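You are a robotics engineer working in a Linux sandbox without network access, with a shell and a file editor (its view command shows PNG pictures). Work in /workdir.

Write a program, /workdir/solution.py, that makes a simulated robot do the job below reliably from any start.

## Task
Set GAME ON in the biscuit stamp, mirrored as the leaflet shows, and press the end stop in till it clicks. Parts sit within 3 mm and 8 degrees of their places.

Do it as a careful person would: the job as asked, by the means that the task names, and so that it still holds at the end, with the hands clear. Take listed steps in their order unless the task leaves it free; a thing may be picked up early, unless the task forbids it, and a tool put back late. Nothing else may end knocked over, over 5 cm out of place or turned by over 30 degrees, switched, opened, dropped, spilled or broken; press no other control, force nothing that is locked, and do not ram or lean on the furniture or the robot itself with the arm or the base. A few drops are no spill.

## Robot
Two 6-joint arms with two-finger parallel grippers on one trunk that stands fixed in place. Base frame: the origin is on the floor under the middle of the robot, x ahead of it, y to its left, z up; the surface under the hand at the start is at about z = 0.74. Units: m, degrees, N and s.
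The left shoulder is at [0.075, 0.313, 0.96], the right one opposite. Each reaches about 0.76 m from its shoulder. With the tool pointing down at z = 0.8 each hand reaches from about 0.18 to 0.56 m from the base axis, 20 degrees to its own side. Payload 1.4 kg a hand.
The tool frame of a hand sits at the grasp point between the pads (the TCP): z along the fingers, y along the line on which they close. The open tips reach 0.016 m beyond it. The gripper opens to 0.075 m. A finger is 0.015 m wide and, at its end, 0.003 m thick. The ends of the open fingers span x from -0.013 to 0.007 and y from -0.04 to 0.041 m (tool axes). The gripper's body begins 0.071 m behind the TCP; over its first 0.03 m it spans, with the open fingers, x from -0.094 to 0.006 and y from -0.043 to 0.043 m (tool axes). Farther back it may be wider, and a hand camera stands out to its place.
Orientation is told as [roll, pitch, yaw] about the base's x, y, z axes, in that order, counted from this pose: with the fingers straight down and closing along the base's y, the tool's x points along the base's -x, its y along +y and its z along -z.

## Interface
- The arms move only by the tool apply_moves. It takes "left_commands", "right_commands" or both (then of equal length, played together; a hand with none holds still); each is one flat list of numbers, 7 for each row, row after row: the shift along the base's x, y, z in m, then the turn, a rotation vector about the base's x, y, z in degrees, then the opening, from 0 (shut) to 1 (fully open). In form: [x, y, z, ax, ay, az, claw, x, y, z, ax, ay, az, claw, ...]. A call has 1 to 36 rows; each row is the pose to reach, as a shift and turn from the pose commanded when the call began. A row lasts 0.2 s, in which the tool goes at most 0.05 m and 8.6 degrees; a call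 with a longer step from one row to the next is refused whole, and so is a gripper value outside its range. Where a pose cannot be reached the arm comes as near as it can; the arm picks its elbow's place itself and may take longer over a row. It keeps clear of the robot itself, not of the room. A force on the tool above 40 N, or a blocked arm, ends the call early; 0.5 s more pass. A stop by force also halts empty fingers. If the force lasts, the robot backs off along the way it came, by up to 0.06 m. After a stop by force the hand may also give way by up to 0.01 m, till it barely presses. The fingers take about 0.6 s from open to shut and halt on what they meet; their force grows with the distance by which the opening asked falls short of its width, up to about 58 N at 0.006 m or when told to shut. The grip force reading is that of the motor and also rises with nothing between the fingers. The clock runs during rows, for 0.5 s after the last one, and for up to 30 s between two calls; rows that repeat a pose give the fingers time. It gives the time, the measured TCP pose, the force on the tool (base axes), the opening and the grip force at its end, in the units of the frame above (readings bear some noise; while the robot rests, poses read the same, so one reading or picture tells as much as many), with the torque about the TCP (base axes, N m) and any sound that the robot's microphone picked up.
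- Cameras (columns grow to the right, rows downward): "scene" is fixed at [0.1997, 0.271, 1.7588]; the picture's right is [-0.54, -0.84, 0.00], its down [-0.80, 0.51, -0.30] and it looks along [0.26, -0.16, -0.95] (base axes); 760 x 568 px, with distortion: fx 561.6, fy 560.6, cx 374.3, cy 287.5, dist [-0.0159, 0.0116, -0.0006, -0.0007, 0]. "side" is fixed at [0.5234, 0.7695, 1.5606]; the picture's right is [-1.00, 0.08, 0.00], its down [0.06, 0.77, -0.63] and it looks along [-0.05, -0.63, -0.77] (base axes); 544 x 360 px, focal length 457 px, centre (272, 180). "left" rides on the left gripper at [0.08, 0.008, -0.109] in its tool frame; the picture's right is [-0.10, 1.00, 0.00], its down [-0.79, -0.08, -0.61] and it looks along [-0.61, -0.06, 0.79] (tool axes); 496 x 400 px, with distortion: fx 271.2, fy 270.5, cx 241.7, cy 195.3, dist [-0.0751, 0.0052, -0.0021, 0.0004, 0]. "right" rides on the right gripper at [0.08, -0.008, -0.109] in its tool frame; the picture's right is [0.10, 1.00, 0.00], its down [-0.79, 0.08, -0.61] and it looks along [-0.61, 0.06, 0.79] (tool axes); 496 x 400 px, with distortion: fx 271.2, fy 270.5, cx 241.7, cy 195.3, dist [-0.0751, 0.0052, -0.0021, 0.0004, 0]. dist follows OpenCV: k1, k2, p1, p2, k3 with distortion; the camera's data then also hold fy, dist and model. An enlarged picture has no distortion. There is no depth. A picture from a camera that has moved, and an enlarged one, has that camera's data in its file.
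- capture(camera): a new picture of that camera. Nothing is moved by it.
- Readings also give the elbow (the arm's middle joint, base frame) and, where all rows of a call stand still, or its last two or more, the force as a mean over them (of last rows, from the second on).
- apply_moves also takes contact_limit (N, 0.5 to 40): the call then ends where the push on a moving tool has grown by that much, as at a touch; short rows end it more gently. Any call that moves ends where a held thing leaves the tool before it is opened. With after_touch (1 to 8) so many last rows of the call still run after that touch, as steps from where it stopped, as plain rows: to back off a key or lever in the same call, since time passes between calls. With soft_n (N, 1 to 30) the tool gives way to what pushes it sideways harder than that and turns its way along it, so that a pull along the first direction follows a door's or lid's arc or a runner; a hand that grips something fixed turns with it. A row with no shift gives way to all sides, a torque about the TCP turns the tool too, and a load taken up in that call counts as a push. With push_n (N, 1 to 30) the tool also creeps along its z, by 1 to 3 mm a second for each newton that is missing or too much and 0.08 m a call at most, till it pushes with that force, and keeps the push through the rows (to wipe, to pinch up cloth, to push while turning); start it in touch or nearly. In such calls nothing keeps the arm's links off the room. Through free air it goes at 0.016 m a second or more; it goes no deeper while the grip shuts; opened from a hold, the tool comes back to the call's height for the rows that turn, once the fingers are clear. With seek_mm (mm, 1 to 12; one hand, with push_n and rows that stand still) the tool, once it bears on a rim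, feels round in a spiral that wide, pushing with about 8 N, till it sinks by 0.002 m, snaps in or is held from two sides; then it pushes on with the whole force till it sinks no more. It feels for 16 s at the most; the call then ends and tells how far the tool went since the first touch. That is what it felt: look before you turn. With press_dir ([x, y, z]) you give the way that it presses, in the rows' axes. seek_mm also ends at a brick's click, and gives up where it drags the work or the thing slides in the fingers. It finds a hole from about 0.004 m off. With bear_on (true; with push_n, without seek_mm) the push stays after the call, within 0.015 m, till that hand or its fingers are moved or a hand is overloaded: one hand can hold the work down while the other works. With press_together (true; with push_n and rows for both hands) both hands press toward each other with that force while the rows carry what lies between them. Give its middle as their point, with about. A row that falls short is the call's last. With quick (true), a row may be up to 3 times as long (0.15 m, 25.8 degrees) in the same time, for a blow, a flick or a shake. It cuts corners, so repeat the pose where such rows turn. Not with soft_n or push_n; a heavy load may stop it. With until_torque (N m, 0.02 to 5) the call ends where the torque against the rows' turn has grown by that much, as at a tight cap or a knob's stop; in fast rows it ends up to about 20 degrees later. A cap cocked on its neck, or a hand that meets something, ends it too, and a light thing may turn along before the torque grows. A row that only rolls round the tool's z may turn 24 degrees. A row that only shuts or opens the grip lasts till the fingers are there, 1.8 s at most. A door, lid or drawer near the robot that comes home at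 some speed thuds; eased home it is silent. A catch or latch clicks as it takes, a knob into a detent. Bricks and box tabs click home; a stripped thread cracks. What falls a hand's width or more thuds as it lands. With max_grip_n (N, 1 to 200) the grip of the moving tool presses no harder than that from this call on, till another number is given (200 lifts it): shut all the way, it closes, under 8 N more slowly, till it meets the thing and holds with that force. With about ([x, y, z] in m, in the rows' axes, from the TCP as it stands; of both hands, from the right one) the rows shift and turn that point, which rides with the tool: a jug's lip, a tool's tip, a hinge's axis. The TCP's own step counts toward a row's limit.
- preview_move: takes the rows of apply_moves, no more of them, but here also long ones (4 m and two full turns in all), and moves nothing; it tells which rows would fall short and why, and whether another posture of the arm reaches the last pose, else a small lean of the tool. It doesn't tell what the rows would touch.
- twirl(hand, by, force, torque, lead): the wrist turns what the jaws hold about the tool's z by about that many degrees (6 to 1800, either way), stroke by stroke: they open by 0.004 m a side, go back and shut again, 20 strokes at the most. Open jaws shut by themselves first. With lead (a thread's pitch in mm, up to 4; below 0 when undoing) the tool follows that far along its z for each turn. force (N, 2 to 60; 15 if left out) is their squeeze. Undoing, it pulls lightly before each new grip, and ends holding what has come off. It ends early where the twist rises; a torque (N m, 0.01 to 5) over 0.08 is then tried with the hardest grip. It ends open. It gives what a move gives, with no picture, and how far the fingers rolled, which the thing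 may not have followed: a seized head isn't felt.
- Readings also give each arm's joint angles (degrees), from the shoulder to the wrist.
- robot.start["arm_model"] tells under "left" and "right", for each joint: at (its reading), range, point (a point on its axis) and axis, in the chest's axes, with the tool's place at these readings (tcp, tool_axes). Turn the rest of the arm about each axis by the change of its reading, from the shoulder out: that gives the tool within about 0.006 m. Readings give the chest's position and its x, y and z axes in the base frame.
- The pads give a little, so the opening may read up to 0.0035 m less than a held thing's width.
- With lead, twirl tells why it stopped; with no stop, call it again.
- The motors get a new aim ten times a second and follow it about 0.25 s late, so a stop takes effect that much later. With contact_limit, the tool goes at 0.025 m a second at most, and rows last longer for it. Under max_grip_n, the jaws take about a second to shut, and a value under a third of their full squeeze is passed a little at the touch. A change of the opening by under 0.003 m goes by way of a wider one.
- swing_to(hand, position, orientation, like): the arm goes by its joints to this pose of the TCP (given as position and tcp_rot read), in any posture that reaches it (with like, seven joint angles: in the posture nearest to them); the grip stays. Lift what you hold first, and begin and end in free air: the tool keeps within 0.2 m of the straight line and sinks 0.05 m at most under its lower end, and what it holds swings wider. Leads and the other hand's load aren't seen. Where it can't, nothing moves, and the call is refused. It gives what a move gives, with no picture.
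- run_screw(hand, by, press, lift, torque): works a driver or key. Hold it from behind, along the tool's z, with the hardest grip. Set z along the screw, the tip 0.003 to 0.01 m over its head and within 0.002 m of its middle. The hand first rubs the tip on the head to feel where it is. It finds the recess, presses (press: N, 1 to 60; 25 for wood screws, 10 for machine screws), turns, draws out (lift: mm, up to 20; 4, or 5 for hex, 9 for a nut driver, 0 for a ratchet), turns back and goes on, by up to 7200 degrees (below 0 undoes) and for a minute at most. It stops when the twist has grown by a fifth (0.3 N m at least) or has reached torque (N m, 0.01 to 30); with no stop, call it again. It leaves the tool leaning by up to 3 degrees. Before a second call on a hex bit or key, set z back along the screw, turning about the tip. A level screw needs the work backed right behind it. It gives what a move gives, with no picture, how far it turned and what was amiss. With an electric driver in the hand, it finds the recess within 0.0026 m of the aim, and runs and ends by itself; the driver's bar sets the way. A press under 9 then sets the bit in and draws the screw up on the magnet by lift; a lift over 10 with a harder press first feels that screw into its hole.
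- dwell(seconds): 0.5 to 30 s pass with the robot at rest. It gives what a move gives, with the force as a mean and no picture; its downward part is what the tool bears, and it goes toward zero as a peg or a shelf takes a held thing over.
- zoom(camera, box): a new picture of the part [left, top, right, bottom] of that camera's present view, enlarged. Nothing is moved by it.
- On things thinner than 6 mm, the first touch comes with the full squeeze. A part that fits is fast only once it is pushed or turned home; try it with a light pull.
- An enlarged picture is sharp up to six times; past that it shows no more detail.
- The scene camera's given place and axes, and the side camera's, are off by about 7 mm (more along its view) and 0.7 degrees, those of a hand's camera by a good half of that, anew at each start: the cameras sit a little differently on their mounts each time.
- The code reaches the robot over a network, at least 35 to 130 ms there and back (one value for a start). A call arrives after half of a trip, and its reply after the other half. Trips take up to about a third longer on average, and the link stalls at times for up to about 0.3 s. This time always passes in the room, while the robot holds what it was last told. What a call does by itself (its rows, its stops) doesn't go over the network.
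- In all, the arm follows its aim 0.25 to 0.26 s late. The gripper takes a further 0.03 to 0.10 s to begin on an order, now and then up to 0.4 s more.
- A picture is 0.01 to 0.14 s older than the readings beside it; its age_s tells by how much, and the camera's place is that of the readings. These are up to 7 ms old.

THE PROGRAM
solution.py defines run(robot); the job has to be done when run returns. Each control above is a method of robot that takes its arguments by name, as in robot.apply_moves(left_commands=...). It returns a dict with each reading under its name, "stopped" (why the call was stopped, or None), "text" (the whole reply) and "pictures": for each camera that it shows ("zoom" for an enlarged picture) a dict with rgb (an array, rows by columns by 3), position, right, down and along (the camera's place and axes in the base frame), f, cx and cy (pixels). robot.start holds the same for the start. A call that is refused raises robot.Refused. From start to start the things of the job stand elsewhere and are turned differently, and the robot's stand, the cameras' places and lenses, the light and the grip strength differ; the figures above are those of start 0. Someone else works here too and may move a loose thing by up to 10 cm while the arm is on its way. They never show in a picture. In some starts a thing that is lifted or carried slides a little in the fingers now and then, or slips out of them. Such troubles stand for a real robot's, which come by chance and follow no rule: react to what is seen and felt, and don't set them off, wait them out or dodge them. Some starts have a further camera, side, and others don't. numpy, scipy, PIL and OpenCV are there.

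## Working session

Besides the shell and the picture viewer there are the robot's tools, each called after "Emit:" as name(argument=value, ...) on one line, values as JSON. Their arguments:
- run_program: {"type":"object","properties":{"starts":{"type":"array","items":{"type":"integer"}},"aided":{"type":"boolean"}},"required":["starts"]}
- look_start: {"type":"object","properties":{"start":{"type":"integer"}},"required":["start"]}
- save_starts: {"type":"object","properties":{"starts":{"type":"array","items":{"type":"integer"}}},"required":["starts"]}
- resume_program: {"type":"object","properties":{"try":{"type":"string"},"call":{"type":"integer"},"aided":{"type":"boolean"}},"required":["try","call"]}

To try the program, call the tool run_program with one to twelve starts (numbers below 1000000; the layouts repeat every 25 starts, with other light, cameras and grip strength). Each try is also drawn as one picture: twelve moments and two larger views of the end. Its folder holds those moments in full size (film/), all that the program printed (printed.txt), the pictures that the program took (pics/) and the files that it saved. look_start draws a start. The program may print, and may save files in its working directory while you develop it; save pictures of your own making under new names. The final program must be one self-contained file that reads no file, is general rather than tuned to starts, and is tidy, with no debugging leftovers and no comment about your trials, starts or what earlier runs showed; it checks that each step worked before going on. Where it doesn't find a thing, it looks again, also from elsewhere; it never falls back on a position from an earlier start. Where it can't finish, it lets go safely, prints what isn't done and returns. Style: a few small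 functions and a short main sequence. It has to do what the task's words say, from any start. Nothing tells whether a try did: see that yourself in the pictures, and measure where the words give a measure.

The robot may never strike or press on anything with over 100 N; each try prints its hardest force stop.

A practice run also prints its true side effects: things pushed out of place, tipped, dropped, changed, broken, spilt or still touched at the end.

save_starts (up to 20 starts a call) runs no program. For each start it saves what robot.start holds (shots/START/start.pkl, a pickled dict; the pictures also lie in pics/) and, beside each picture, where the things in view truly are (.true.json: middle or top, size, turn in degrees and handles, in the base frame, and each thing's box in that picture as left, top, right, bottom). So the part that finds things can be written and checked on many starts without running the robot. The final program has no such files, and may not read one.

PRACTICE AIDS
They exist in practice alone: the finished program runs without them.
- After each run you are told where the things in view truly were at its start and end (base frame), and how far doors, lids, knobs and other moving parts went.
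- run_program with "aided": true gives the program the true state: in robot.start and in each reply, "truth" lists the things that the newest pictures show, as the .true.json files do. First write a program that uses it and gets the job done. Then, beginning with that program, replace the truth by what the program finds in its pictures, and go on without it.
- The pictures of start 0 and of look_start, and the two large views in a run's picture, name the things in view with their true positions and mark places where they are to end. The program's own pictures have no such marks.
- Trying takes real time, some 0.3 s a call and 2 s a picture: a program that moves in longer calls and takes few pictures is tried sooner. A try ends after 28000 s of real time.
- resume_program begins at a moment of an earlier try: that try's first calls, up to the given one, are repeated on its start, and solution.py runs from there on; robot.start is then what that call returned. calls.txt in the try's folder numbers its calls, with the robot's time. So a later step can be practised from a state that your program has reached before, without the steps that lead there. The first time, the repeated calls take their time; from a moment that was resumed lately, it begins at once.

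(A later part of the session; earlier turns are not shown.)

Emit:
run_program(starts=[12,13,14,15,16,17,18,19,20,21,22,23])

```text
start 12: the program ran to its end; ended at 1076 s after 489 calls; force stops 0; side effects: none; picture: runs/019_start12/film.png
truly, at the start (base frame, m): biscuit stamp middle [0.345, 0.009, 0.756], turned -77.0 degrees; purple letter tile middle [0.602, 0.074, 0.75], turned -17.0 degrees; blue letter tile middle [0.454, -0.044, 0.75], turned 82.0 degrees; blank tile middle [0.523, 0.123, 0.749], turned -147.0 degrees; green letter tile middle [0.493, -0.155, 0.754], turned 164.0 degrees; pink letter tile middle [0.509, 0.023, 0.75], turned -126.0 degrees; orange letter tile middle [0.556, -0.053, 0.75], turned -93.0 degrees; red letter tile middle [0.48, 0.076, 0.75], turned -70.0 degrees; end stop middle [0.738, -0.218, 0.749], turned -88.0 degrees; brown letter tile middle [0.474, -0.27, 0.754], turned -94.0 degrees; cream tile tray middle [0.507, -0.217, 0.745], turned -86.0 degrees; teal letter tile middle [0.511, 0.286, 0.754], turned -89.0 degrees; grey tile tray middle [0.511, 0.286, 0.745], turned -89.0 degrees; folded blue t-shirt middle [0.492, 0.771, 0.771], turned -89.0 degrees
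truly, at the end (base frame, m): biscuit stamp middle [0.345, 0.009, 0.756], turned -77.0 degrees; purple letter tile middle [0.329, 0.081, 0.768], turned -77.0 degrees; blue letter tile middle [0.333, 0.061, 0.768], turned 103.0 degrees; blank tile middle [0.337, 0.041, 0.767], turned 103.0 degrees; green letter tile middle [0.493, -0.155, 0.754], turned 164.0 degrees; pink letter tile middle [0.509, 0.023, 0.75], turned -126.0 degrees; orange letter tile middle [0.556, -0.053, 0.75], turned -93.0 degrees; red letter tile middle [0.48, 0.076, 0.75], turned -70.0 degrees; end stop middle [0.738, -0.218, 0.749], turned -88.0 degrees; brown letter tile middle [0.474, -0.27, 0.754], turned -94.0 degrees; teal letter tile middle [0.511, 0.286, 0.754], turned -89.0 degrees; grey tile tray middle [0.511, 0.286, 0.745], turned -89.0 degrees; cream tile tray middle [0.507, -0.217, 0.745], turned -86.0 degrees
N: something may have been moved
Not done: blank, E, M, A, G, stop

start 13: the program ran to its end; ended at 1441 s after 668 calls; force stops 0; side effects: none; picture: runs/019_start13/film.png
truly, at the start (base frame, m): biscuit stamp middle [0.4, -0.066, 0.756], turned 12.0 degrees; purple letter tile middle [0.558, -0.406, 0.75], turned 23.0 degrees; blue letter tile middle [0.353, 0.119, 0.75], turned -70.0 degrees; blank tile middle [0.547, -0.057, 0.749], turned -123.0 degrees; green letter tile middle [0.462, -0.391, 0.75], turned 84.0 degrees; pink letter tile middle [0.518, 0.035, 0.75], turned 127.0 degrees; orange letter tile middle [0.564, -0.308, 0.754], turned 21.0 degrees; red letter tile middle [0.308, 0.235, 0.75], turned 115.0 degrees; end stop middle [0.569, -0.124, 0.749], turned -160.0 degrees; teal letter tile middle [0.53, 0.192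, 0.754], turned -90.0 degrees; grey tile tray middle [0.53, 0.192, 0.745], turned -90.0 degrees; brown letter tile middle [0.468, -0.311, 0.754], turned -99.0 degrees; cream tile tray middle [0.505, -0.262, 0.745], turned -91.0 degrees
truly, at the end (base frame, m): biscuit stamp middle [0.4, -0.066, 0.756], turned 12.0 degrees; purple letter tile middle [0.328, -0.081, 0.768], turned -168.0 degrees; blue letter tile middle [0.347, -0.077, 0.768], turned -168.0 degrees; blank tile middle [0.367, -0.073, 0.767], turned -168.0 degrees; green letter tile middle [0.387, -0.069, 0.768], turned 12.0 degrees; pink letter tile middle [0.406, -0.065, 0.768], turned 12.0 degrees; orange letter tile middle [0.426, -0.061, 0.768], turned 12.0 degrees; red letter tile middle [0.445, -0.057, 0.768], turned 12.0 degrees; end stop middle [0.469, -0.052, 0.767], turned -168.0 degrees; brown letter tile middle [0.468, -0.311, 0.754], turned -99.0 degrees; cream tile tray middle [0.505, -0.262, 0.745], turned -91.0 degrees; teal letter tile middle [0.53, 0.192, 0.754], turned -90.0 degrees; grey tile tray middle [0.53, 0.192, 0.745], turned -90.0 degrees
G: the left arm stopped: stopped in row 6 (left hand): the held thing left the tool; the commanded pose is now the measured one
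GAME ON is set and the end stop has clicked in.

start 14: the program ran to its end; ended at 1266 s after 645 calls; force stops 0; side effects: none; picture: runs/019_start14/film.png
truly, at the start (base frame, m): biscuit stamp middle [0.418, -0.112, 0.756], turned 165.0 degrees; purple letter tile middle [0.607, -0.259, 0.75], turned 84.0 degrees; blue letter tile middle [0.438, 0.19, 0.754], turned 18.0 degrees; blank tile middle [0.334, -0.016, 0.749], turned -126.0 degrees; green letter tile middle [0.586, -0.159, 0.75], turned 37.0 degrees; pink letter tile middle [0.602, 0.04, 0.75], turned -131.0 degrees; orange letter tile middle [0.483, -0.455, 0.75], turned -48.0 degrees; red letter tile middle [0.427, -0.005, 0.75], turned -83.0 degrees; end stop middle [0.581, -0.023, 0.749], turned -139.0 degrees; brown letter tile middle [0.469, -0.37, 0.754], turned -98.0 degrees; cream tile tray middle [0.505, -0.32, 0.745], turned -90.0 degrees; teal letter tile middle [0.505, 0.15, 0.754], turned -90.0 degrees; grey tile tray middle [0.505, 0.15, 0.745], turned -90.0 degrees; stamp leaflet middle [0.759, -0.117, 0.873], turned -98.0 degrees
truly, at the end (base frame, m): biscuit stamp middle [0.418, -0.111, 0.756], turned 164.0 degrees; purple letter tile middle [0.489, -0.131, 0.768], turned 164.0 degrees; blue letter tile middle [0.47, -0.125, 0.768], turned -16.0 degrees; blank tile middle [0.45, -0.12, 0.767], turned 164.0 degrees; green letter tile middle [0.431, -0.115, 0.768], turned 164.0 degrees; pink letter tile middle [0.412, -0.108, 0.768], turned 164.0 degrees; orange letter tile middle [0.393, -0.103, 0.768], turned 164.0 degrees; red letter tile middle [0.373, -0.098, 0.768], turned 164.0 degrees; end stop middle [0.35, -0.091, 0.767], turned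 165.0 degrees; brown letter tile middle [0.469, -0.37, 0.754], turned -98.0 degrees; cream tile tray middle [0.505, -0.32, 0.745], turned -90.0 degrees; teal letter tile middle [0.504, 0.15, 0.754], turned -90.0 degrees; grey tile tray middle [0.504, 0.15, 0.745], turned -90.0 degrees
GAME ON is set and the end stop has clicked in.

start 15: the program ran to its end; ended at 1415 s after 688 calls; force stops 0; side effects: none; picture: runs/019_start15/film.png
truly, at the start (base frame, m): biscuit stamp middle [0.418, 0.286, 0.756], turned 95.0 degrees; purple letter tile middle [0.66, -0.292, 0.75], turned -6.0 degrees; blue letter tile middle [0.417, -0.037, 0.75], turned 92.0 degrees; blank tile middle [0.402, 0.074, 0.749], turned -156.0 degrees; green letter tile middle [0.687, -0.19, 0.75], turned -48.0 degrees; pink letter tile middle [0.508, 0.304, 0.754], turned -162.0 degrees; orange letter tile middle [0.531, -0.174, 0.754], turned 89.0 degrees; red letter tile middle [0.594, 0.072, 0.75], turned -143.0 degrees; end stop middle [0.596, -0.307, 0.749], turned -112.0 degrees; brown letter tile middle [0.519, -0.22, 0.754], turned -98.0 degrees; cream tile tray middle [0.555, -0.17, 0.745], turned -90.0 degrees; teal letter tile middle [0.565, 0.318, 0.754], turned -92.0 degrees; grey tile tray middle [0.565, 0.318, 0.745], turned -92.0 degrees
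truly, at the end (base frame, m): biscuit stamp middle [0.417, 0.283, 0.756], turned 95.0 degrees; purple letter tile middle [0.424, 0.21, 0.768], turned -85.0 degrees; blue letter tile middle [0.422, 0.229, 0.768], turned -85.0 degrees; blank tile middle [0.42, 0.249, 0.767], turned -85.0 degrees; green letter tile middle [0.419, 0.269, 0.768], turned 95.0 degrees; pink letter tile middle [0.417, 0.289, 0.768], turned 95.0 degrees; orange letter tile middle [0.415, 0.309, 0.768], turned 95.0 degrees; red letter tile middle [0.414, 0.329, 0.768], turned 95.0 degrees; end stop middle [0.411, 0.353, 0.767], turned 93.0 degrees; brown letter tile middle [0.519, -0.22, 0.754], turned -98.0 degrees; teal letter tile middle [0.565, 0.318, 0.754], turned -92.0 degrees; grey tile tray middle [0.564, 0.318, 0.745], turned -92.0 degrees; cream tile tray middle [0.555, -0.17, 0.745], turned -90.0 degrees
GAME ON is set and the end stop has clicked in.

start 16: the program ran to its end; ended at 1302 s after 661 calls; force stops 0; side effects: none; picture: runs/019_start16/film.png
truly, at the start (base frame, m): biscuit stamp middle [0.486, -0.035, 0.756], turned -91.0 degrees; purple letter tile middle [0.615, -0.352, 0.75], turned -155.0 degrees; blue letter tile middle [0.586, 0.022, 0.75], turned 147.0 degrees; blank tile middle [0.577, 0.338, 0.749], turned 112.0 degrees; green letter tile middle [0.501, -0.26, 0.754], turned -29.0 degrees; pink letter tile middle [0.547, 0.259, 0.754], turned 36.0 degrees; orange letter tile middle [0.408, 0.003, 0.75], turned -116.0 degrees; red letter tile middle [0.405, 0.186, 0.75], turned -180.0 degrees; end stop middle [0.359, -0.118, 0.749], turned -101.0 degrees; brown letter tile middle [0.469, -0.32, 0.754], turned -98.0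 degrees; cream tile tray middle [0.505, -0.27, 0.745], turned -90.0 degrees; teal letter tile middle [0.505, 0.2, 0.754], turned -90.0 degrees; grey tile tray middle [0.505, 0.2, 0.745], turned -90.0 degrees; folded blue t-shirt middle [0.492, 0.721, 0.771], turned -89.0 degrees; folded navy t-shirt middle [0.495, 0.725, 0.75], turned -91.0 degrees
truly, at the end (base frame, m): biscuit stamp middle [0.485, -0.035, 0.756], turned -92.0 degrees; purple letter tile middle [0.487, 0.039, 0.768], turned -92.0 degrees; blue letter tile middle [0.486, 0.019, 0.768], turned 88.0 degrees; blank tile middle [0.486, -0.001, 0.767], turned -92.0 degrees; green letter tile middle [0.485, -0.021, 0.768], turned -92.0 degrees; pink letter tile middle [0.484, -0.041, 0.768], turned -92.0 degrees; orange letter tile middle [0.484, -0.061, 0.768], turned -92.0 degrees; red letter tile middle [0.484, -0.081, 0.768], turned -92.0 degrees; end stop middle [0.483, -0.105, 0.767], turned -91.0 degrees; brown letter tile middle [0.469, -0.32, 0.754], turned -98.0 degrees; cream tile tray middle [0.505, -0.27, 0.745], turned -90.0 degrees; teal letter tile middle [0.502, 0.199, 0.754], turned -90.0 degrees; grey tile tray middle [0.501, 0.199, 0.745], turned -90.0 degrees
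blank: it is not where it was seen
GAME ON is set and the end stop has clicked in.

start 17: the program ran to its end; ended at 56 s after 24 calls; force stops 0; side effects: stamp n is still touched; picture: runs/019_start17/film.png
truly, at the start (base frame, m): biscuit stamp middle [0.464, -0.065, 0.756], turned -12.0 degrees; purple letter tile middle [0.487, 0.052, 0.75], turned -110.0 degrees; blue letter tile middle [0.451, 0.388, 0.75], turned 43.0 degrees; blank tile middle [0.422, 0.055, 0.749], turned 138.0 degrees; green letter tile middle [0.461, -0.197, 0.754], turned 63.0 degrees; pink letter tile middle [0.597, 0.093, 0.75], turned 91.0 degrees; orange letter tile middle [0.566, -0.195, 0.754], turned -114.0 degrees; red letter tile middle [0.578, 0.024, 0.75], turned -174.0 degrees; end stop middle [0.376, -0.2, 0.749], turned -122.0 degrees; brown letter tile middle [0.469, -0.27, 0.754], turned -98.0 degrees; cream tile tray middle [0.505, -0.22, 0.745], turned -90.0 degrees; teal letter tile middle [0.493, 0.254, 0.754], turned -86.0 degrees; grey tile tray middle [0.493, 0.254, 0.745], turned -86.0 degrees; folded blue t-shirt middle [0.492, 0.771, 0.771], turned -89.0 degrees
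truly, at the end (base frame, m): biscuit stamp middle [0.464, -0.065, 0.756], turned -12.0 degrees; purple letter tile middle [0.486, 0.052, 0.75], turned -110.0 degrees; blue letter tile middle [0.451, 0.388, 0.75], turned 43.0 degrees; blank tile middle [0.422, 0.055, 0.749], turned 138.0 degrees; green letter tile middle [0.461, -0.197, 0.754], turned 63.0 degrees; pink letter tile middle [0.597, 0.093, 0.75], turned 91.0 degrees; orange letter tile middle [0.566, -0.195, 0.754], turned -114.0 degrees; red letter tile middle [0.578, 0.024, 0.75], turned -174.0 degrees; end stop middle [0.376, -0.2, 0.749], turned -122.0 degrees; teal letter tile middle [0.493, 0.254, 0.754], turned -86.0 degrees; grey tile tray middle [0.493, 0.254, 0.745], turned -86.0 degrees; cream tile tray middle [0.505, -0.22, 0.745], turned -90.0 degrees; stamp leaflet middle [0.764, -0.059, 0.873], turned -83.0 degrees; brown letter tile middle [0.469, -0.27, 0.754], turned -98.0 degrees
N: a pose is out of reach
N: a pose is out of reach
N: a pose is out of reach
N: a pose is out of reach
N: a pose is out of reach
N: a pose is out of reach
N: a pose is out of reach
N: a pose is out of reach
N: a pose is out of reach
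N: a pose is out of reach
N: a pose is out of reach
N: a pose is out of reach
N: a pose is out of reach
N: a pose is out of reach
N: a pose is out of reach
N: a pose is out of reach
letting go: a pose is out of reach
letting go: a pose is out of reach
letting go: a pose is out of reach
drawing back: a pose is out of reach
Not done: N, O, blank, E, M, A, G, stop

start 18: the program ran to its end; ended at 1284 s after 639 calls; force stops 0; side effects: none; picture: runs/019_start18/film.png
truly, at the start (base frame, m): biscuit stamp middle [0.49, -0.085, 0.756], turned -90.0 degrees; purple letter tile middle [0.58, -0.094, 0.75], turned 140.0 degrees; blue letter tile middle [0.425, -0.171, 0.75], turned 63.0 degrees; blank tile middle [0.391, -0.055, 0.749], turned -98.0 degrees; green letter tile middle [0.36, -0.187, 0.75], turned -9.0 degrees; pink letter tile middle [0.421, -0.006, 0.75], turned -52.0 degrees; orange letter tile middle [0.391, -0.3, 0.75], turned 138.0 degrees; red letter tile middle [0.618, 0.191, 0.75], turned -41.0 degrees; end stop middle [0.52, -0.453, 0.749], turned 15.0 degrees; brown letter tile middle [0.469, -0.37, 0.754], turned -98.0 degrees; teal letter tile middle [0.51, 0.152, 0.754], turned -88.0 degrees; cream tile tray middle [0.505, -0.32, 0.745], turned -90.0 degrees; grey tile tray middle [0.509, 0.152, 0.745], turned -88.0 degrees; folded blue t-shirt middle [0.492, 0.671, 0.771], turned -89.0 degrees; folded navy t-shirt middle [0.495, 0.675, 0.75], turned -91.0 degrees
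truly, at the end (base frame, m): biscuit stamp middle [0.49, -0.083, 0.756], turned -90.0 degrees; purple letter tile middle [0.49, -0.01, 0.768], turned 90.0 degrees; blue letter tile middle [0.49, -0.03, 0.768], turned 90.0 degrees; blank tile middle [0.489, -0.05, 0.767], turned -90.0 degrees; green letter tile middle [0.49, -0.07, 0.768], turned -90.0 degrees; pink letter tile middle [0.489, -0.09, 0.768], turned -90.0 degrees; orange letter tile middle [0.489, -0.11, 0.768], turned -90.0 degrees; red letter tile middle [0.489, -0.13, 0.768], turned -90.0 degrees; end stop middle [0.489, -0.154, 0.767], turned -90.0 degrees; brown letter tile middle [0.469, -0.37, 0.754], turned -98.0 degrees; cream tile tray middle [0.505, -0.32, 0.745], turned -90.0 degrees; teal letter tile middle [0.51, 0.152, 0.754], turned -88.0 degrees; grey tile tray middle [0.509, 0.152, 0.745], turned -88.0 degrees
N: something may have been moved
G: something may have been moved
stop: it was not gripped squarely
GAME ON is set and the end stop has clicked in.

start 19: the program ran to its end; ended at 1452 s after 709 calls; force stops 0; side effects: none; picture: runs/019_start19/film.png
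truly, at the start (base frame, m): biscuit stamp middle [0.481, 0.128, 0.756], turned -101.0 degrees; purple letter tile middle [0.357, -0.032, 0.75], turned 28.0 degrees; blue letter tile middle [0.367, 0.105, 0.75], turned -169.0 degrees; blank tile middle [0.594, 0.188, 0.749], turned -92.0 degrees; green letter tile middle [0.515, -0.102, 0.754], turned 24.0 degrees; pink letter tile middle [0.319, 0.396, 0.75], turned -74.0 degrees; orange letter tile middle [0.595, 0.13, 0.75], turned 86.0 degrees; red letter tile middle [0.558, 0.284, 0.754], turned 90.0 degrees; end stop middle [0.399, 0.033, 0.749], turned 112.0 degrees; brown letter tile middle [0.469, -0.17, 0.754], turned -98.0 degrees; cream tile tray middle [0.505, -0.12, 0.745], turned -90.0 degrees; teal letter tile middle [0.517, 0.359, 0.754], turned -97.0 degrees; grey tile tray middle [0.517, 0.359, 0.745], turned -97.0 degrees
truly, at the end (base frame, m): biscuit stamp middle [0.481, 0.128, 0.756], turned -101.0 degrees; purple letter tile middle [0.495, 0.2, 0.768], turned -101.0 degrees; blue letter tile middle [0.491, 0.181, 0.768], turned 79.0 degrees; blank tile middle [0.487, 0.161, 0.767], turned -101.0 degrees; green letter tile middle [0.483, 0.141, 0.768], turned -101.0 degrees; pink letter tile middle [0.479, 0.122, 0.768], turned -101.0 degrees; orange letter tile middle [0.476, 0.102, 0.768], turned -101.0 degrees; red letter tile middle [0.472, 0.082, 0.768], turned -101.0 degrees; end stop middle [0.468, 0.059, 0.767], turned 81.0 degrees; brown letter tile middle [0.469, -0.17, 0.754], turned -98.0 degrees; teal letter tile middle [0.517, 0.359, 0.754], turned -97.0 degrees; grey tile tray middle [0.517, 0.359, 0.745], turned -97.0 degrees; cream tile tray middle [0.505, -0.12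, 0.745], turned -90.0 degrees
GAME ON is set and the end stop has clicked in.

start 20: the program ran to its end; ended at 1352 s after 652 calls; force stops 0; side effects: none; picture: runs/019_start20/film.png
truly, at the start (base frame, m): biscuit stamp middle [0.48, -0.054, 0.756], turned -6.0 degrees; purple letter tile middle [0.621, -0.296, 0.75], turned -21.0 degrees; blue letter tile middle [0.456, 0.084, 0.75], turned -142.0 degrees; blank tile middle [0.619, 0.263, 0.749], turned -50.0 degrees; green letter tile middle [0.402, -0.124, 0.75], turned 172.0 degrees; pink letter tile middle [0.338, 0.154, 0.75], turned 62.0 degrees; orange letter tile middle [0.448, 0.014, 0.75], turned 93.0 degrees; red letter tile middle [0.513, 0.031, 0.75], turned 41.0 degrees; end stop middle [0.552, 0.104, 0.749], turned -42.0 degrees; brown letter tile middle [0.469, -0.27, 0.754], turned -98.0 degrees; cream tile tray middle [0.505, -0.22, 0.745], turned -90.0 degrees; teal letter tile middle [0.505, 0.25, 0.754], turned -90.0 degrees; grey tile tray middle [0.505, 0.25, 0.745], turned -90.0 degrees; folded blue t-shirt middle [0.492, 0.771, 0.771], turned -89.0 degrees; folded navy t-shirt middle [0.495, 0.775, 0.75], turned -91.0 degrees
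truly, at the end (base frame, m): biscuit stamp middle [0.48, -0.054, 0.756], turned -6.0 degrees; purple letter tile middle [0.407, -0.045, 0.768], turned -6.0 degrees; blue letter tile middle [0.427, -0.048, 0.768], turned 174.0 degrees; blank tile middle [0.447, -0.05, 0.767], turned 175.0 degrees; green letter tile middle [0.467, -0.052, 0.768], turned -5.0 degrees; pink letter tile middle [0.487, -0.054, 0.768], turned -5.0 degrees; orange letter tile middle [0.506, -0.056, 0.768], turned -5.0 degrees; red letter tile middle [0.526, -0.059, 0.768], turned -5.0 degrees; end stop middle [0.55, -0.062, 0.767], turned 173.0 degrees; brown letter tile middle [0.469, -0.27, 0.754], turned -98.0 degrees; teal letter tile middle [0.505, 0.25, 0.754], turned -90.0 degrees; grey tile tray middle [0.505, 0.25, 0.745], turned -90.0 degrees; cream tile tray middle [0.505, -0.22, 0.745], turned -90.0 degrees
blank: the left arm stopped: stopped in row 7 (left hand): the held thing left the tool; the commanded pose is now the measured one
E: it is not where it was seen
GAME ON is set and the end stop has clicked in.

start 21: the program ran to its end; ended at 1267 s after 629 calls; force stops 0; side effects: none; picture: runs/019_start21/film.png
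truly, at the start (base frame, m): biscuit stamp middle [0.501, -0.026, 0.756], turned -89.0 degrees; purple letter tile middle [0.425, -0.098, 0.75], turned -132.0 degrees; blue letter tile middle [0.362, -0.063, 0.75], turned 93.0 degrees; blank tile middle [0.541, 0.337, 0.749], turned 180.0 degrees; green letter tile middle [0.602, 0.01, 0.75], turned -174.0 degrees; pink letter tile middle [0.302, 0.328, 0.75], turned 154.0 degrees; orange letter tile middle [0.487, -0.253, 0.754], turned 20.0 degrees; red letter tile middle [0.414, -0.02, 0.75], turned 116.0 degrees; end stop middle [0.359, -0.282, 0.749], turned -148.0 degrees; brown letter tile middle [0.469, -0.32, 0.754], turned -98.0 degrees; cream tile tray middle [0.505, -0.27, 0.745], turned -90.0 degrees; teal letter tile middle [0.505, 0.2, 0.754], turned -90.0 degrees; grey tile tray middle [0.505, 0.2, 0.745], turned -90.0 degrees; folded blue t-shirt middle [0.492, 0.721, 0.771], turned -89.0 degrees; folded navy t-shirt middle [0.495, 0.725, 0.75], turned -91.0 degrees; stamp leaflet middle [0.747, -0.053, 0.873], turned -89.0 degrees
truly, at the end (base frame, m): biscuit stamp middle [0.5, -0.026, 0.756], turned -89.0 degrees; purple letter tile middle [0.499, 0.048, 0.768], turned -89.0 degrees; blue letter tile middle [0.499, 0.028, 0.768], turned 91.0 degrees; blank tile middle [0.5, 0.008, 0.767], turned -89.0 degrees; green letter tile middle [0.499, -0.012, 0.768], turned -89.0 degrees; pink letter tile middle [0.5, -0.032, 0.768], turned -89.0 degrees; orange letter tile middle [0.5, -0.052, 0.768], turned -89.0 degrees; red letter tile middle [0.5, -0.072, 0.768], turned -89.0 degrees; end stop middle [0.501, -0.096, 0.767], turned -90.0 degrees; brown letter tile middle [0.469, -0.32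, 0.754], turned -98.0 degrees; cream tile tray middle [0.505, -0.27, 0.745], turned -90.0 degrees; teal letter tile middle [0.505, 0.2, 0.754], turned -90.0 degrees; grey tile tray middle [0.505, 0.2, 0.745], turned -90.0 degrees
GAME ON is set and the end stop has clicked in.

start 22: the program ran to its end; ended at 1175 s after 573 calls; force stops 0; side effects: none; picture: runs/019_start22/film.png
truly, at the start (base frame, m): biscuit stamp middle [0.431, -0.01, 0.756], turned 9.0 degrees; purple letter tile middle [0.445, 0.091, 0.75], turned 36.0 degrees; blue letter tile middle [0.459, 0.166, 0.75], turned -59.0 degrees; blank tile middle [0.625, 0.131, 0.749], turned 76.0 degrees; green letter tile middle [0.502, 0.11, 0.75], turned -99.0 degrees; pink letter tile middle [0.576, 0.181, 0.75], turned -95.0 degrees; orange letter tile middle [0.623, 0.07, 0.75], turned 100.0 degrees; red letter tile middle [0.562, 0.067, 0.75], turned 6.0 degrees; end stop middle [0.595, -0.201, 0.753], turned 115.0 degrees; teal letter tile middle [0.569, 0.312, 0.754], turned -91.0 degrees; grey tile tray middle [0.569, 0.312, 0.745], turned -91.0 degrees; brown letter tile middle [0.519, -0.22, 0.754], turned -98.0 degrees; cream tile tray middle [0.555, -0.17, 0.745], turned -90.0 degrees
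truly, at the end (base frame, m): biscuit stamp middle [0.436, -0.008, 0.756], turned 9.0 degrees; purple letter tile middle [0.363, -0.02, 0.768], turned 9.0 degrees; blue letter tile middle [0.383, -0.017, 0.768], turned 9.0 degrees; blank tile middle [0.402, -0.014, 0.767], turned 9.0 degrees; green letter tile middle [0.422, -0.01, 0.768], turned 9.0 degrees; pink letter tile middle [0.442, -0.008, 0.768], turned 9.0 degrees; orange letter tile middle [0.462, -0.004, 0.768], turned 9.0 degrees; red letter tile middle [0.482, 0.0, 0.768], turned 9.0 degrees; end stop middle [0.505, 0.003, 0.767], turned 9.0 degrees; brown letter tile middle [0.519, -0.22, 0.754], turned -98.0 degrees; teal letter tile middle [0.569, 0.312, 0.754], turned -91.0 degrees; grey tile tray middle [0.569, 0.312, 0.745], turned -91.0 degrees; cream tile tray middle [0.555, -0.17, 0.745], turned -90.0 degrees
GAME ON is set and the end stop has clicked in.

start 23: the program ran to its end; ended at 1291 s after 638 calls; force stops 0; side effects: none; picture: runs/019_start23/film.png
truly, at the start (base frame, m): biscuit stamp middle [0.412, 0.106, 0.756], turned 0.0 degrees; purple letter tile middle [0.551, 0.114, 0.75], turned 100.0 degrees; blue letter tile middle [0.554, 0.193, 0.75], turned -65.0 degrees; blank tile middle [0.501, 0.485, 0.749], turned -130.0 degrees; green letter tile middle [0.388, 0.025, 0.75], turned 67.0 degrees; pink letter tile middle [0.67, 0.439, 0.75], turned 1.0 degrees; orange letter tile middle [0.448, -0.059, 0.754], turned -32.0 degrees; red letter tile middle [0.444, 0.188, 0.75], turned 15.0 degrees; end stop middle [0.452, -0.234, 0.749], turned -22.0 degrees; brown letter tile middle [0.466, -0.172, 0.754], turned -102.0 degrees; cream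 tile tray middle [0.506, -0.124, 0.745], turned -94.0 degrees; teal letter tile middle [0.487, 0.346, 0.754], turned -91.0 degrees; grey tile tray middle [0.487, 0.346, 0.745], turned -91.0 degrees
truly, at the end (base frame, m): biscuit stamp middle [0.41, 0.108, 0.756], turned 1.0 degrees; purple letter tile middle [0.336, 0.106, 0.768], turned 1.0 degrees; blue letter tile middle [0.356, 0.107, 0.768], turned 1.0 degrees; blank tile middle [0.376, 0.107, 0.767], turned -179.0 degrees; green letter tile middle [0.396, 0.107, 0.768], turned 1.0 degrees; pink letter tile middle [0.416, 0.107, 0.768], turned 1.0 degrees; orange letter tile middle [0.436, 0.108, 0.768], turned 1.0 degrees; red letter tile middle [0.456, 0.108, 0.768], turned 1.0 degrees; end stop middle [0.481, 0.109, 0.767], turned 1.0 degrees; teal letter tile middle [0.487, 0.346, 0.754], turned -91.0 degrees; grey tile tray middle [0.487, 0.346, 0.745], turned -91.0 degrees; brown letter tile middle [0.466, -0.172, 0.754], turned -102.0 degrees; cream tile tray middle [0.506, -0.124, 0.745], turned -94.0 degrees
N: it cannot reach the bay as it is held
blank: it is not where it was seen
GAME ON is set and the end stop has clicked in.
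```

```bash
cd /workdir; python3 lg.py 019_start17 0 30 moves | cut -c1-170; python3 lg.py 019_start12 150 300 survey off plan tile fallen slide SETBACK "pushed home"| cut -c1-170
```

```text
   1 l t=2 rows=1 cmd=[0.0 0.0 0.0] p=[319.5 203.7 877.7] F=[0.4 0.3 1.6] gap=74.9  
   2 l t=2 rows=2 cmd=[0.0 0.0 0.0] p=[322.9 199.2 876.8] F=[0.0 0.2 2.0] gap=74.9  
3 calibrate left 0.83 [7.2 -4.0 -9.5]
   4 l t=9 rows=28 cmd=[-112.8 122.7 55.1] p=[213.4 321.9 928.4] F=[2.7 0.2 1.6] gap=74.9  
   5 r t=10 rows=1 cmd=[0.0 0.0 0.0] p=[309.6 -204.4 877.2] F=[0.0 -0.3 0.9] gap=74.9  
   6 r t=11 rows=2 cmd=[0.0 0.0 0.0] p=[321.0 -200.1 873.9] F=[1.8 -0.7 0.9] gap=74.9  
7 calibrate right 0.78 [-0.2 -0.0 -4.1]
   8 r t=18 rows=28 cmd=[-112.8 -122.7 55.1] p=[213.8 -322.9 927.2] F=[1.7 0.8 0.4] gap=74.9  
10 stamp scene [0.69 0.88] [-0.36 0.35]
11 tile scene N 1.73 <475.1 42.5 740.2|0.3 0.2 69.6>
11 survey N <451.4 -75.0 740.0|-0.5 0.1 -12.5> <475.1 42.5 740.2|0.3 0.2 69.6> [23]
11 off N [71.7 119.8 -15.9 0.4 -0.0 82.0]
11 plan N 1.12 right <-0.8 0.0 32.2|180.0 20.0 180.0> 0.00 <521.0 -90.2 760.3|-0.5 0.1 -12.5> True
   12 r t=37 rows=36 cmd=[172.3 233.6 -63.2] p=[376.6 -96.3 863.4] F=[-3.3 -2.0 -0.4] gap=36.1  
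   13 r t=42 rows=25 cmd=[90.8 131.3 -44.9] p=[474.8 38.9 825.1] F=[-6.8 -4.9 0.5] gap=36.1  
14 see_tile N 0.83 <489.0 55.1 738.4|0.3 -0.2 73.5> <10.3 -7.8 88.4|-178.3 -19.5 175.4> 0.70
   15 r t=45 rows=7 cmd=[12.6 12.6 -37.6] p=[486.7 51.5 788.8] F=[-6.7 -5.3 1.1] gap=36.1  
16 see_tile N 0.96 <490.2 54.7 738.8|0.4 -0.3 73.5> <13.4 -2.7 48.3|-180.0 -19.8 -179.9> 0.72
   17 r t=47 rows=3 cmd=[10.2 1.8 -13.4] p=[489.9 52.8 771.9] F=[-5.5 -4.8 -0.2] gap=36.1  
   18 r t=48 rows=3 cmd=[-5.7 -5.0 1.9] p=[490.1 52.8 772.1] F=[-1.5 -2.2 1.1] gap=36.1  
   19 r t=49 rows=3 cmd=[-1.3 -1.3 -5.2] p=[489.6 52.1 772.4] F=[-2.3 -2.4 0.8] gap=36.1  
   20 r t=51 rows=3 cmd=[5.9 6.0 -4.5] p=[493.0 55.1 766.7] F=[-5.5 -4.8 0.1] gap=36.1  
   21 r t=52 rows=3 cmd=[-12.5 -9.9 -1.8] p=[486.4 49.8 765.0] F=[-2.3 -2.6 0.0] gap=36.1  
   22 r t=53 rows=3 cmd=[12.6 10.1 11.0] p=[492.1 54.7 772.2] F=[1.5 -0.4 0.0] gap=36.1  
   23 r t=54 rows=3 cmd=[-10.5 -9.0 -12.8] p=[490.4 53.6 771.0] F=[-2.6 -1.5 0.9] gap=36.1  
23 closing <9.7 0.4 30.7|-179.8 -19.0 179.9> <6.9 0.0 27.2|180.0 -20.0 180.0>
   24 r t=56 rows=2 cmd=[0.0 0.0 0.0] p=[488.0 51.3 768.0] F=[-0.7 -1.4 1.3] gap=21.2  
24 gap 21.20 22.00
24 SETBACK N a pose is out of reach
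24 SETBACK N a pose is out of reach
24 SETBACK N a pose is out of reach
24 SETBACK N a pose is out of reach
24 SETBACK N a pose is out of reach
24 SETBACK N a pose is out of reach
24 SETBACK N a pose is out of reach
24 SETBACK N a pose is out of reach
24 SETBACK N a pose is out of reach
24 SETBACK N a pose is out of reach
24 SETBACK N a pose is out of reach
24 SETBACK N a pose is out of reach
24 SETBACK N a pose is out of reach
24 SETBACK N a pose is out of reach
24 SETBACK N a pose is out of reach
24 SETBACK N a pose is out of reach
24 SETBACK letting go a pose is out of reach
24 SETBACK letting go a pose is out of reach
24 SETBACK letting go a pose is out of reach
24 SETBACK drawing back a pose is out of reach
152 tile scene O 1.56 <331.6 45.8 756.7|-0.3 -0.3 -75.6>
152 fallen scene O 0.85 <324.8 44.3 780.0|104.7 1.1 104.4>
152 survey O <342.8 -6.1 740.0|-0.2 -0.5 -78.0> <331.6 45.8 756.7|-0.3 -0.3 -75.6> [26]
152 off O [1.1 -0.2 0.2 -0.1 0.2 2.3]
155 tile scene blank 1.65 <523.9 106.4 737.3|-0.1 -0.2 32.0>
155 survey blank <342.8 -6.1 740.0|-0.2 -0.5 -78.0> <523.9 106.4 737.3|-0.1 -0.2 32.0> [26]
155 off blank [-38.3 200.6 -18.4 0.7 -0.1 110.0]
155 plan blank 0.65 left <-2.3 0.0 28.3|180.0 15.0 180.0> 0.00 <357.7 -75.5 761.1|-0.2 -0.5 -78.0> True
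188 tile scene blank 1.68 <358.1 -75.9 757.7|-0.1 -0.5 -77.9>
188 survey blank <342.8 -6.1 740.0|-0.1 -0.5 -78.0> <358.1 -75.9 757.7|-0.1 -0.5 -77.9> [26]
188 off blank [105.7 0.4 0.0 0.0 0.0 0.0]
188 slide 0.56 right R(tilt 5) 0.09 6.44
212 pushed home [-0.7 -2.0 -0.6] [-3.6 -4.9 0.4]
218 tile scene blank 1.29 <336.2 22.4 756.7|-0.2 -0.5 -78.0>
219 tile scene blank 0.63 <303.6 304.4 740.0|-0.0 0.0 10.9>
220 tile scene blank 0.50 <290.0 -354.1 740.0|-0.0 0.0 73.5>
221 tile scene blank 0.40 <366.0 -102.0 740.0|0.0 -0.0 0.0>
222 tile scene blank 0.48 <678.5 -99.8 742.2|0.1 0.0 88.4>
223 tile scene blank 0.40 <692.0 52.0 740.0|0.0 -0.0 0.0>
223 fallen scene blank 0.71 <335.3 17.6 779.7|105.7 0.6 -168.9>
223 fallen scene blank 0.60 <303.3 293.1 755.1|104.6 9.8 -179.4>
223 fallen scene blank 0.48 <293.8 -349.3 755.2|107.5 -8.5 -14.4>
223 fallen scene blank 0.37 <358.0 -107.0 750.0|70.1 89.9 172.1>
223 fallen scene blank 0.42 <680.8 -100.7 754.6|102.9 -18.0 -4.5>
223 fallen scene blank 0.32 <695.2 55.6 755.2|104.2 -6.9 84.5>
223 survey blank <342.8 -6.0 740.0|-0.2 -0.5 -78.0> <336.2 22.4 756.7|-0.2 -0.5 -78.0> [26]
223 off blank [5.0 -0.6 -0.0 -0.0 -0.0 -0.0]
223 slide 0.82 right R(tilt 5) -0.01 2.43
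235 pushed home [0.3 0.5 1.0] [-4.1 -4.4 1.2]
241 tile scene blank 1.30 <336.2 22.4 756.7|-0.2 -0.5 -78.1>
241 fallen scene blank 0.84 <332.7 26.8 764.5|-2.0 -1.6 102.9>
241 survey blank <342.8 -6.0 740.0|-0.2 -0.5 -78.0> <336.2 22.4 756.7|-0.2 -0.5 -78.1> [26]
241 off blank [5.0 -0.6 -0.0 -0.0 -0.0 -0.1]
241 slide 0.82 right R(tilt 5) -0.01 2.43
253 pushed home [-0.4 -0.1 -1.0] [-3.1 -3.7 0.2]
259 tile scene blank 1.33 <336.4 22.4 756.7|-0.2 -0.5 -78.1>
259 fallen scene blank 0.82 <342.7 28.8 780.2|110.7 0.7 -77.9>
259 survey blank <342.8 -6.0 740.0|-0.2 -0.5 -78.0> <336.4 22.4 756.7|-0.2 -0.5 -78.1> [26]
259 off blank [5.0 -0.3 -0.0 -0.0 -0.0 -0.2]
259 slide 0.82 right R(tilt 5) -0.01 2.43
274 pushed home [-0.4 -1.5 -0.3] [-1.4 -2.6 0.8]
280 tile scene blank 1.33 <336.4 22.4 756.7|-0.2 -0.5 -78.2>
280 fallen scene blank 0.72 <333.7 28.1 764.3|6.8 3.5 14.3>
280 survey blank <342.8 -6.0 740.0|-0.2 -0.5 -78.0> <336.4 22.4 756.7|-0.2 -0.5 -78.2> [26]
280 off blank [5.0 -0.3 -0.0 -0.0 -0.0 -0.3]
280 slide 0.82 right R(tilt 5) -0.01 2.43
294 pushed home [-0.7 0.1 -0.3] [-3.4 -4.1 1.1]
300 tile scene blank 1.31 <336.4 22.4 756.7|-0.2 -0.5 -78.2>
300 fallen scene blank 0.81 <342.6 28.8 780.2|110.7 0.7 -77.9>
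300 survey blank <342.8 -6.0 740.0|-0.2 -0.5 -78.0> <336.4 22.4 756.7|-0.2 -0.5 -78.2> [26]
300 off blank [5.0 -0.3 -0.0 -0.0 -0.0 -0.2]
300 slide 0.82 right R(tilt 5) -0.01 2.41
```

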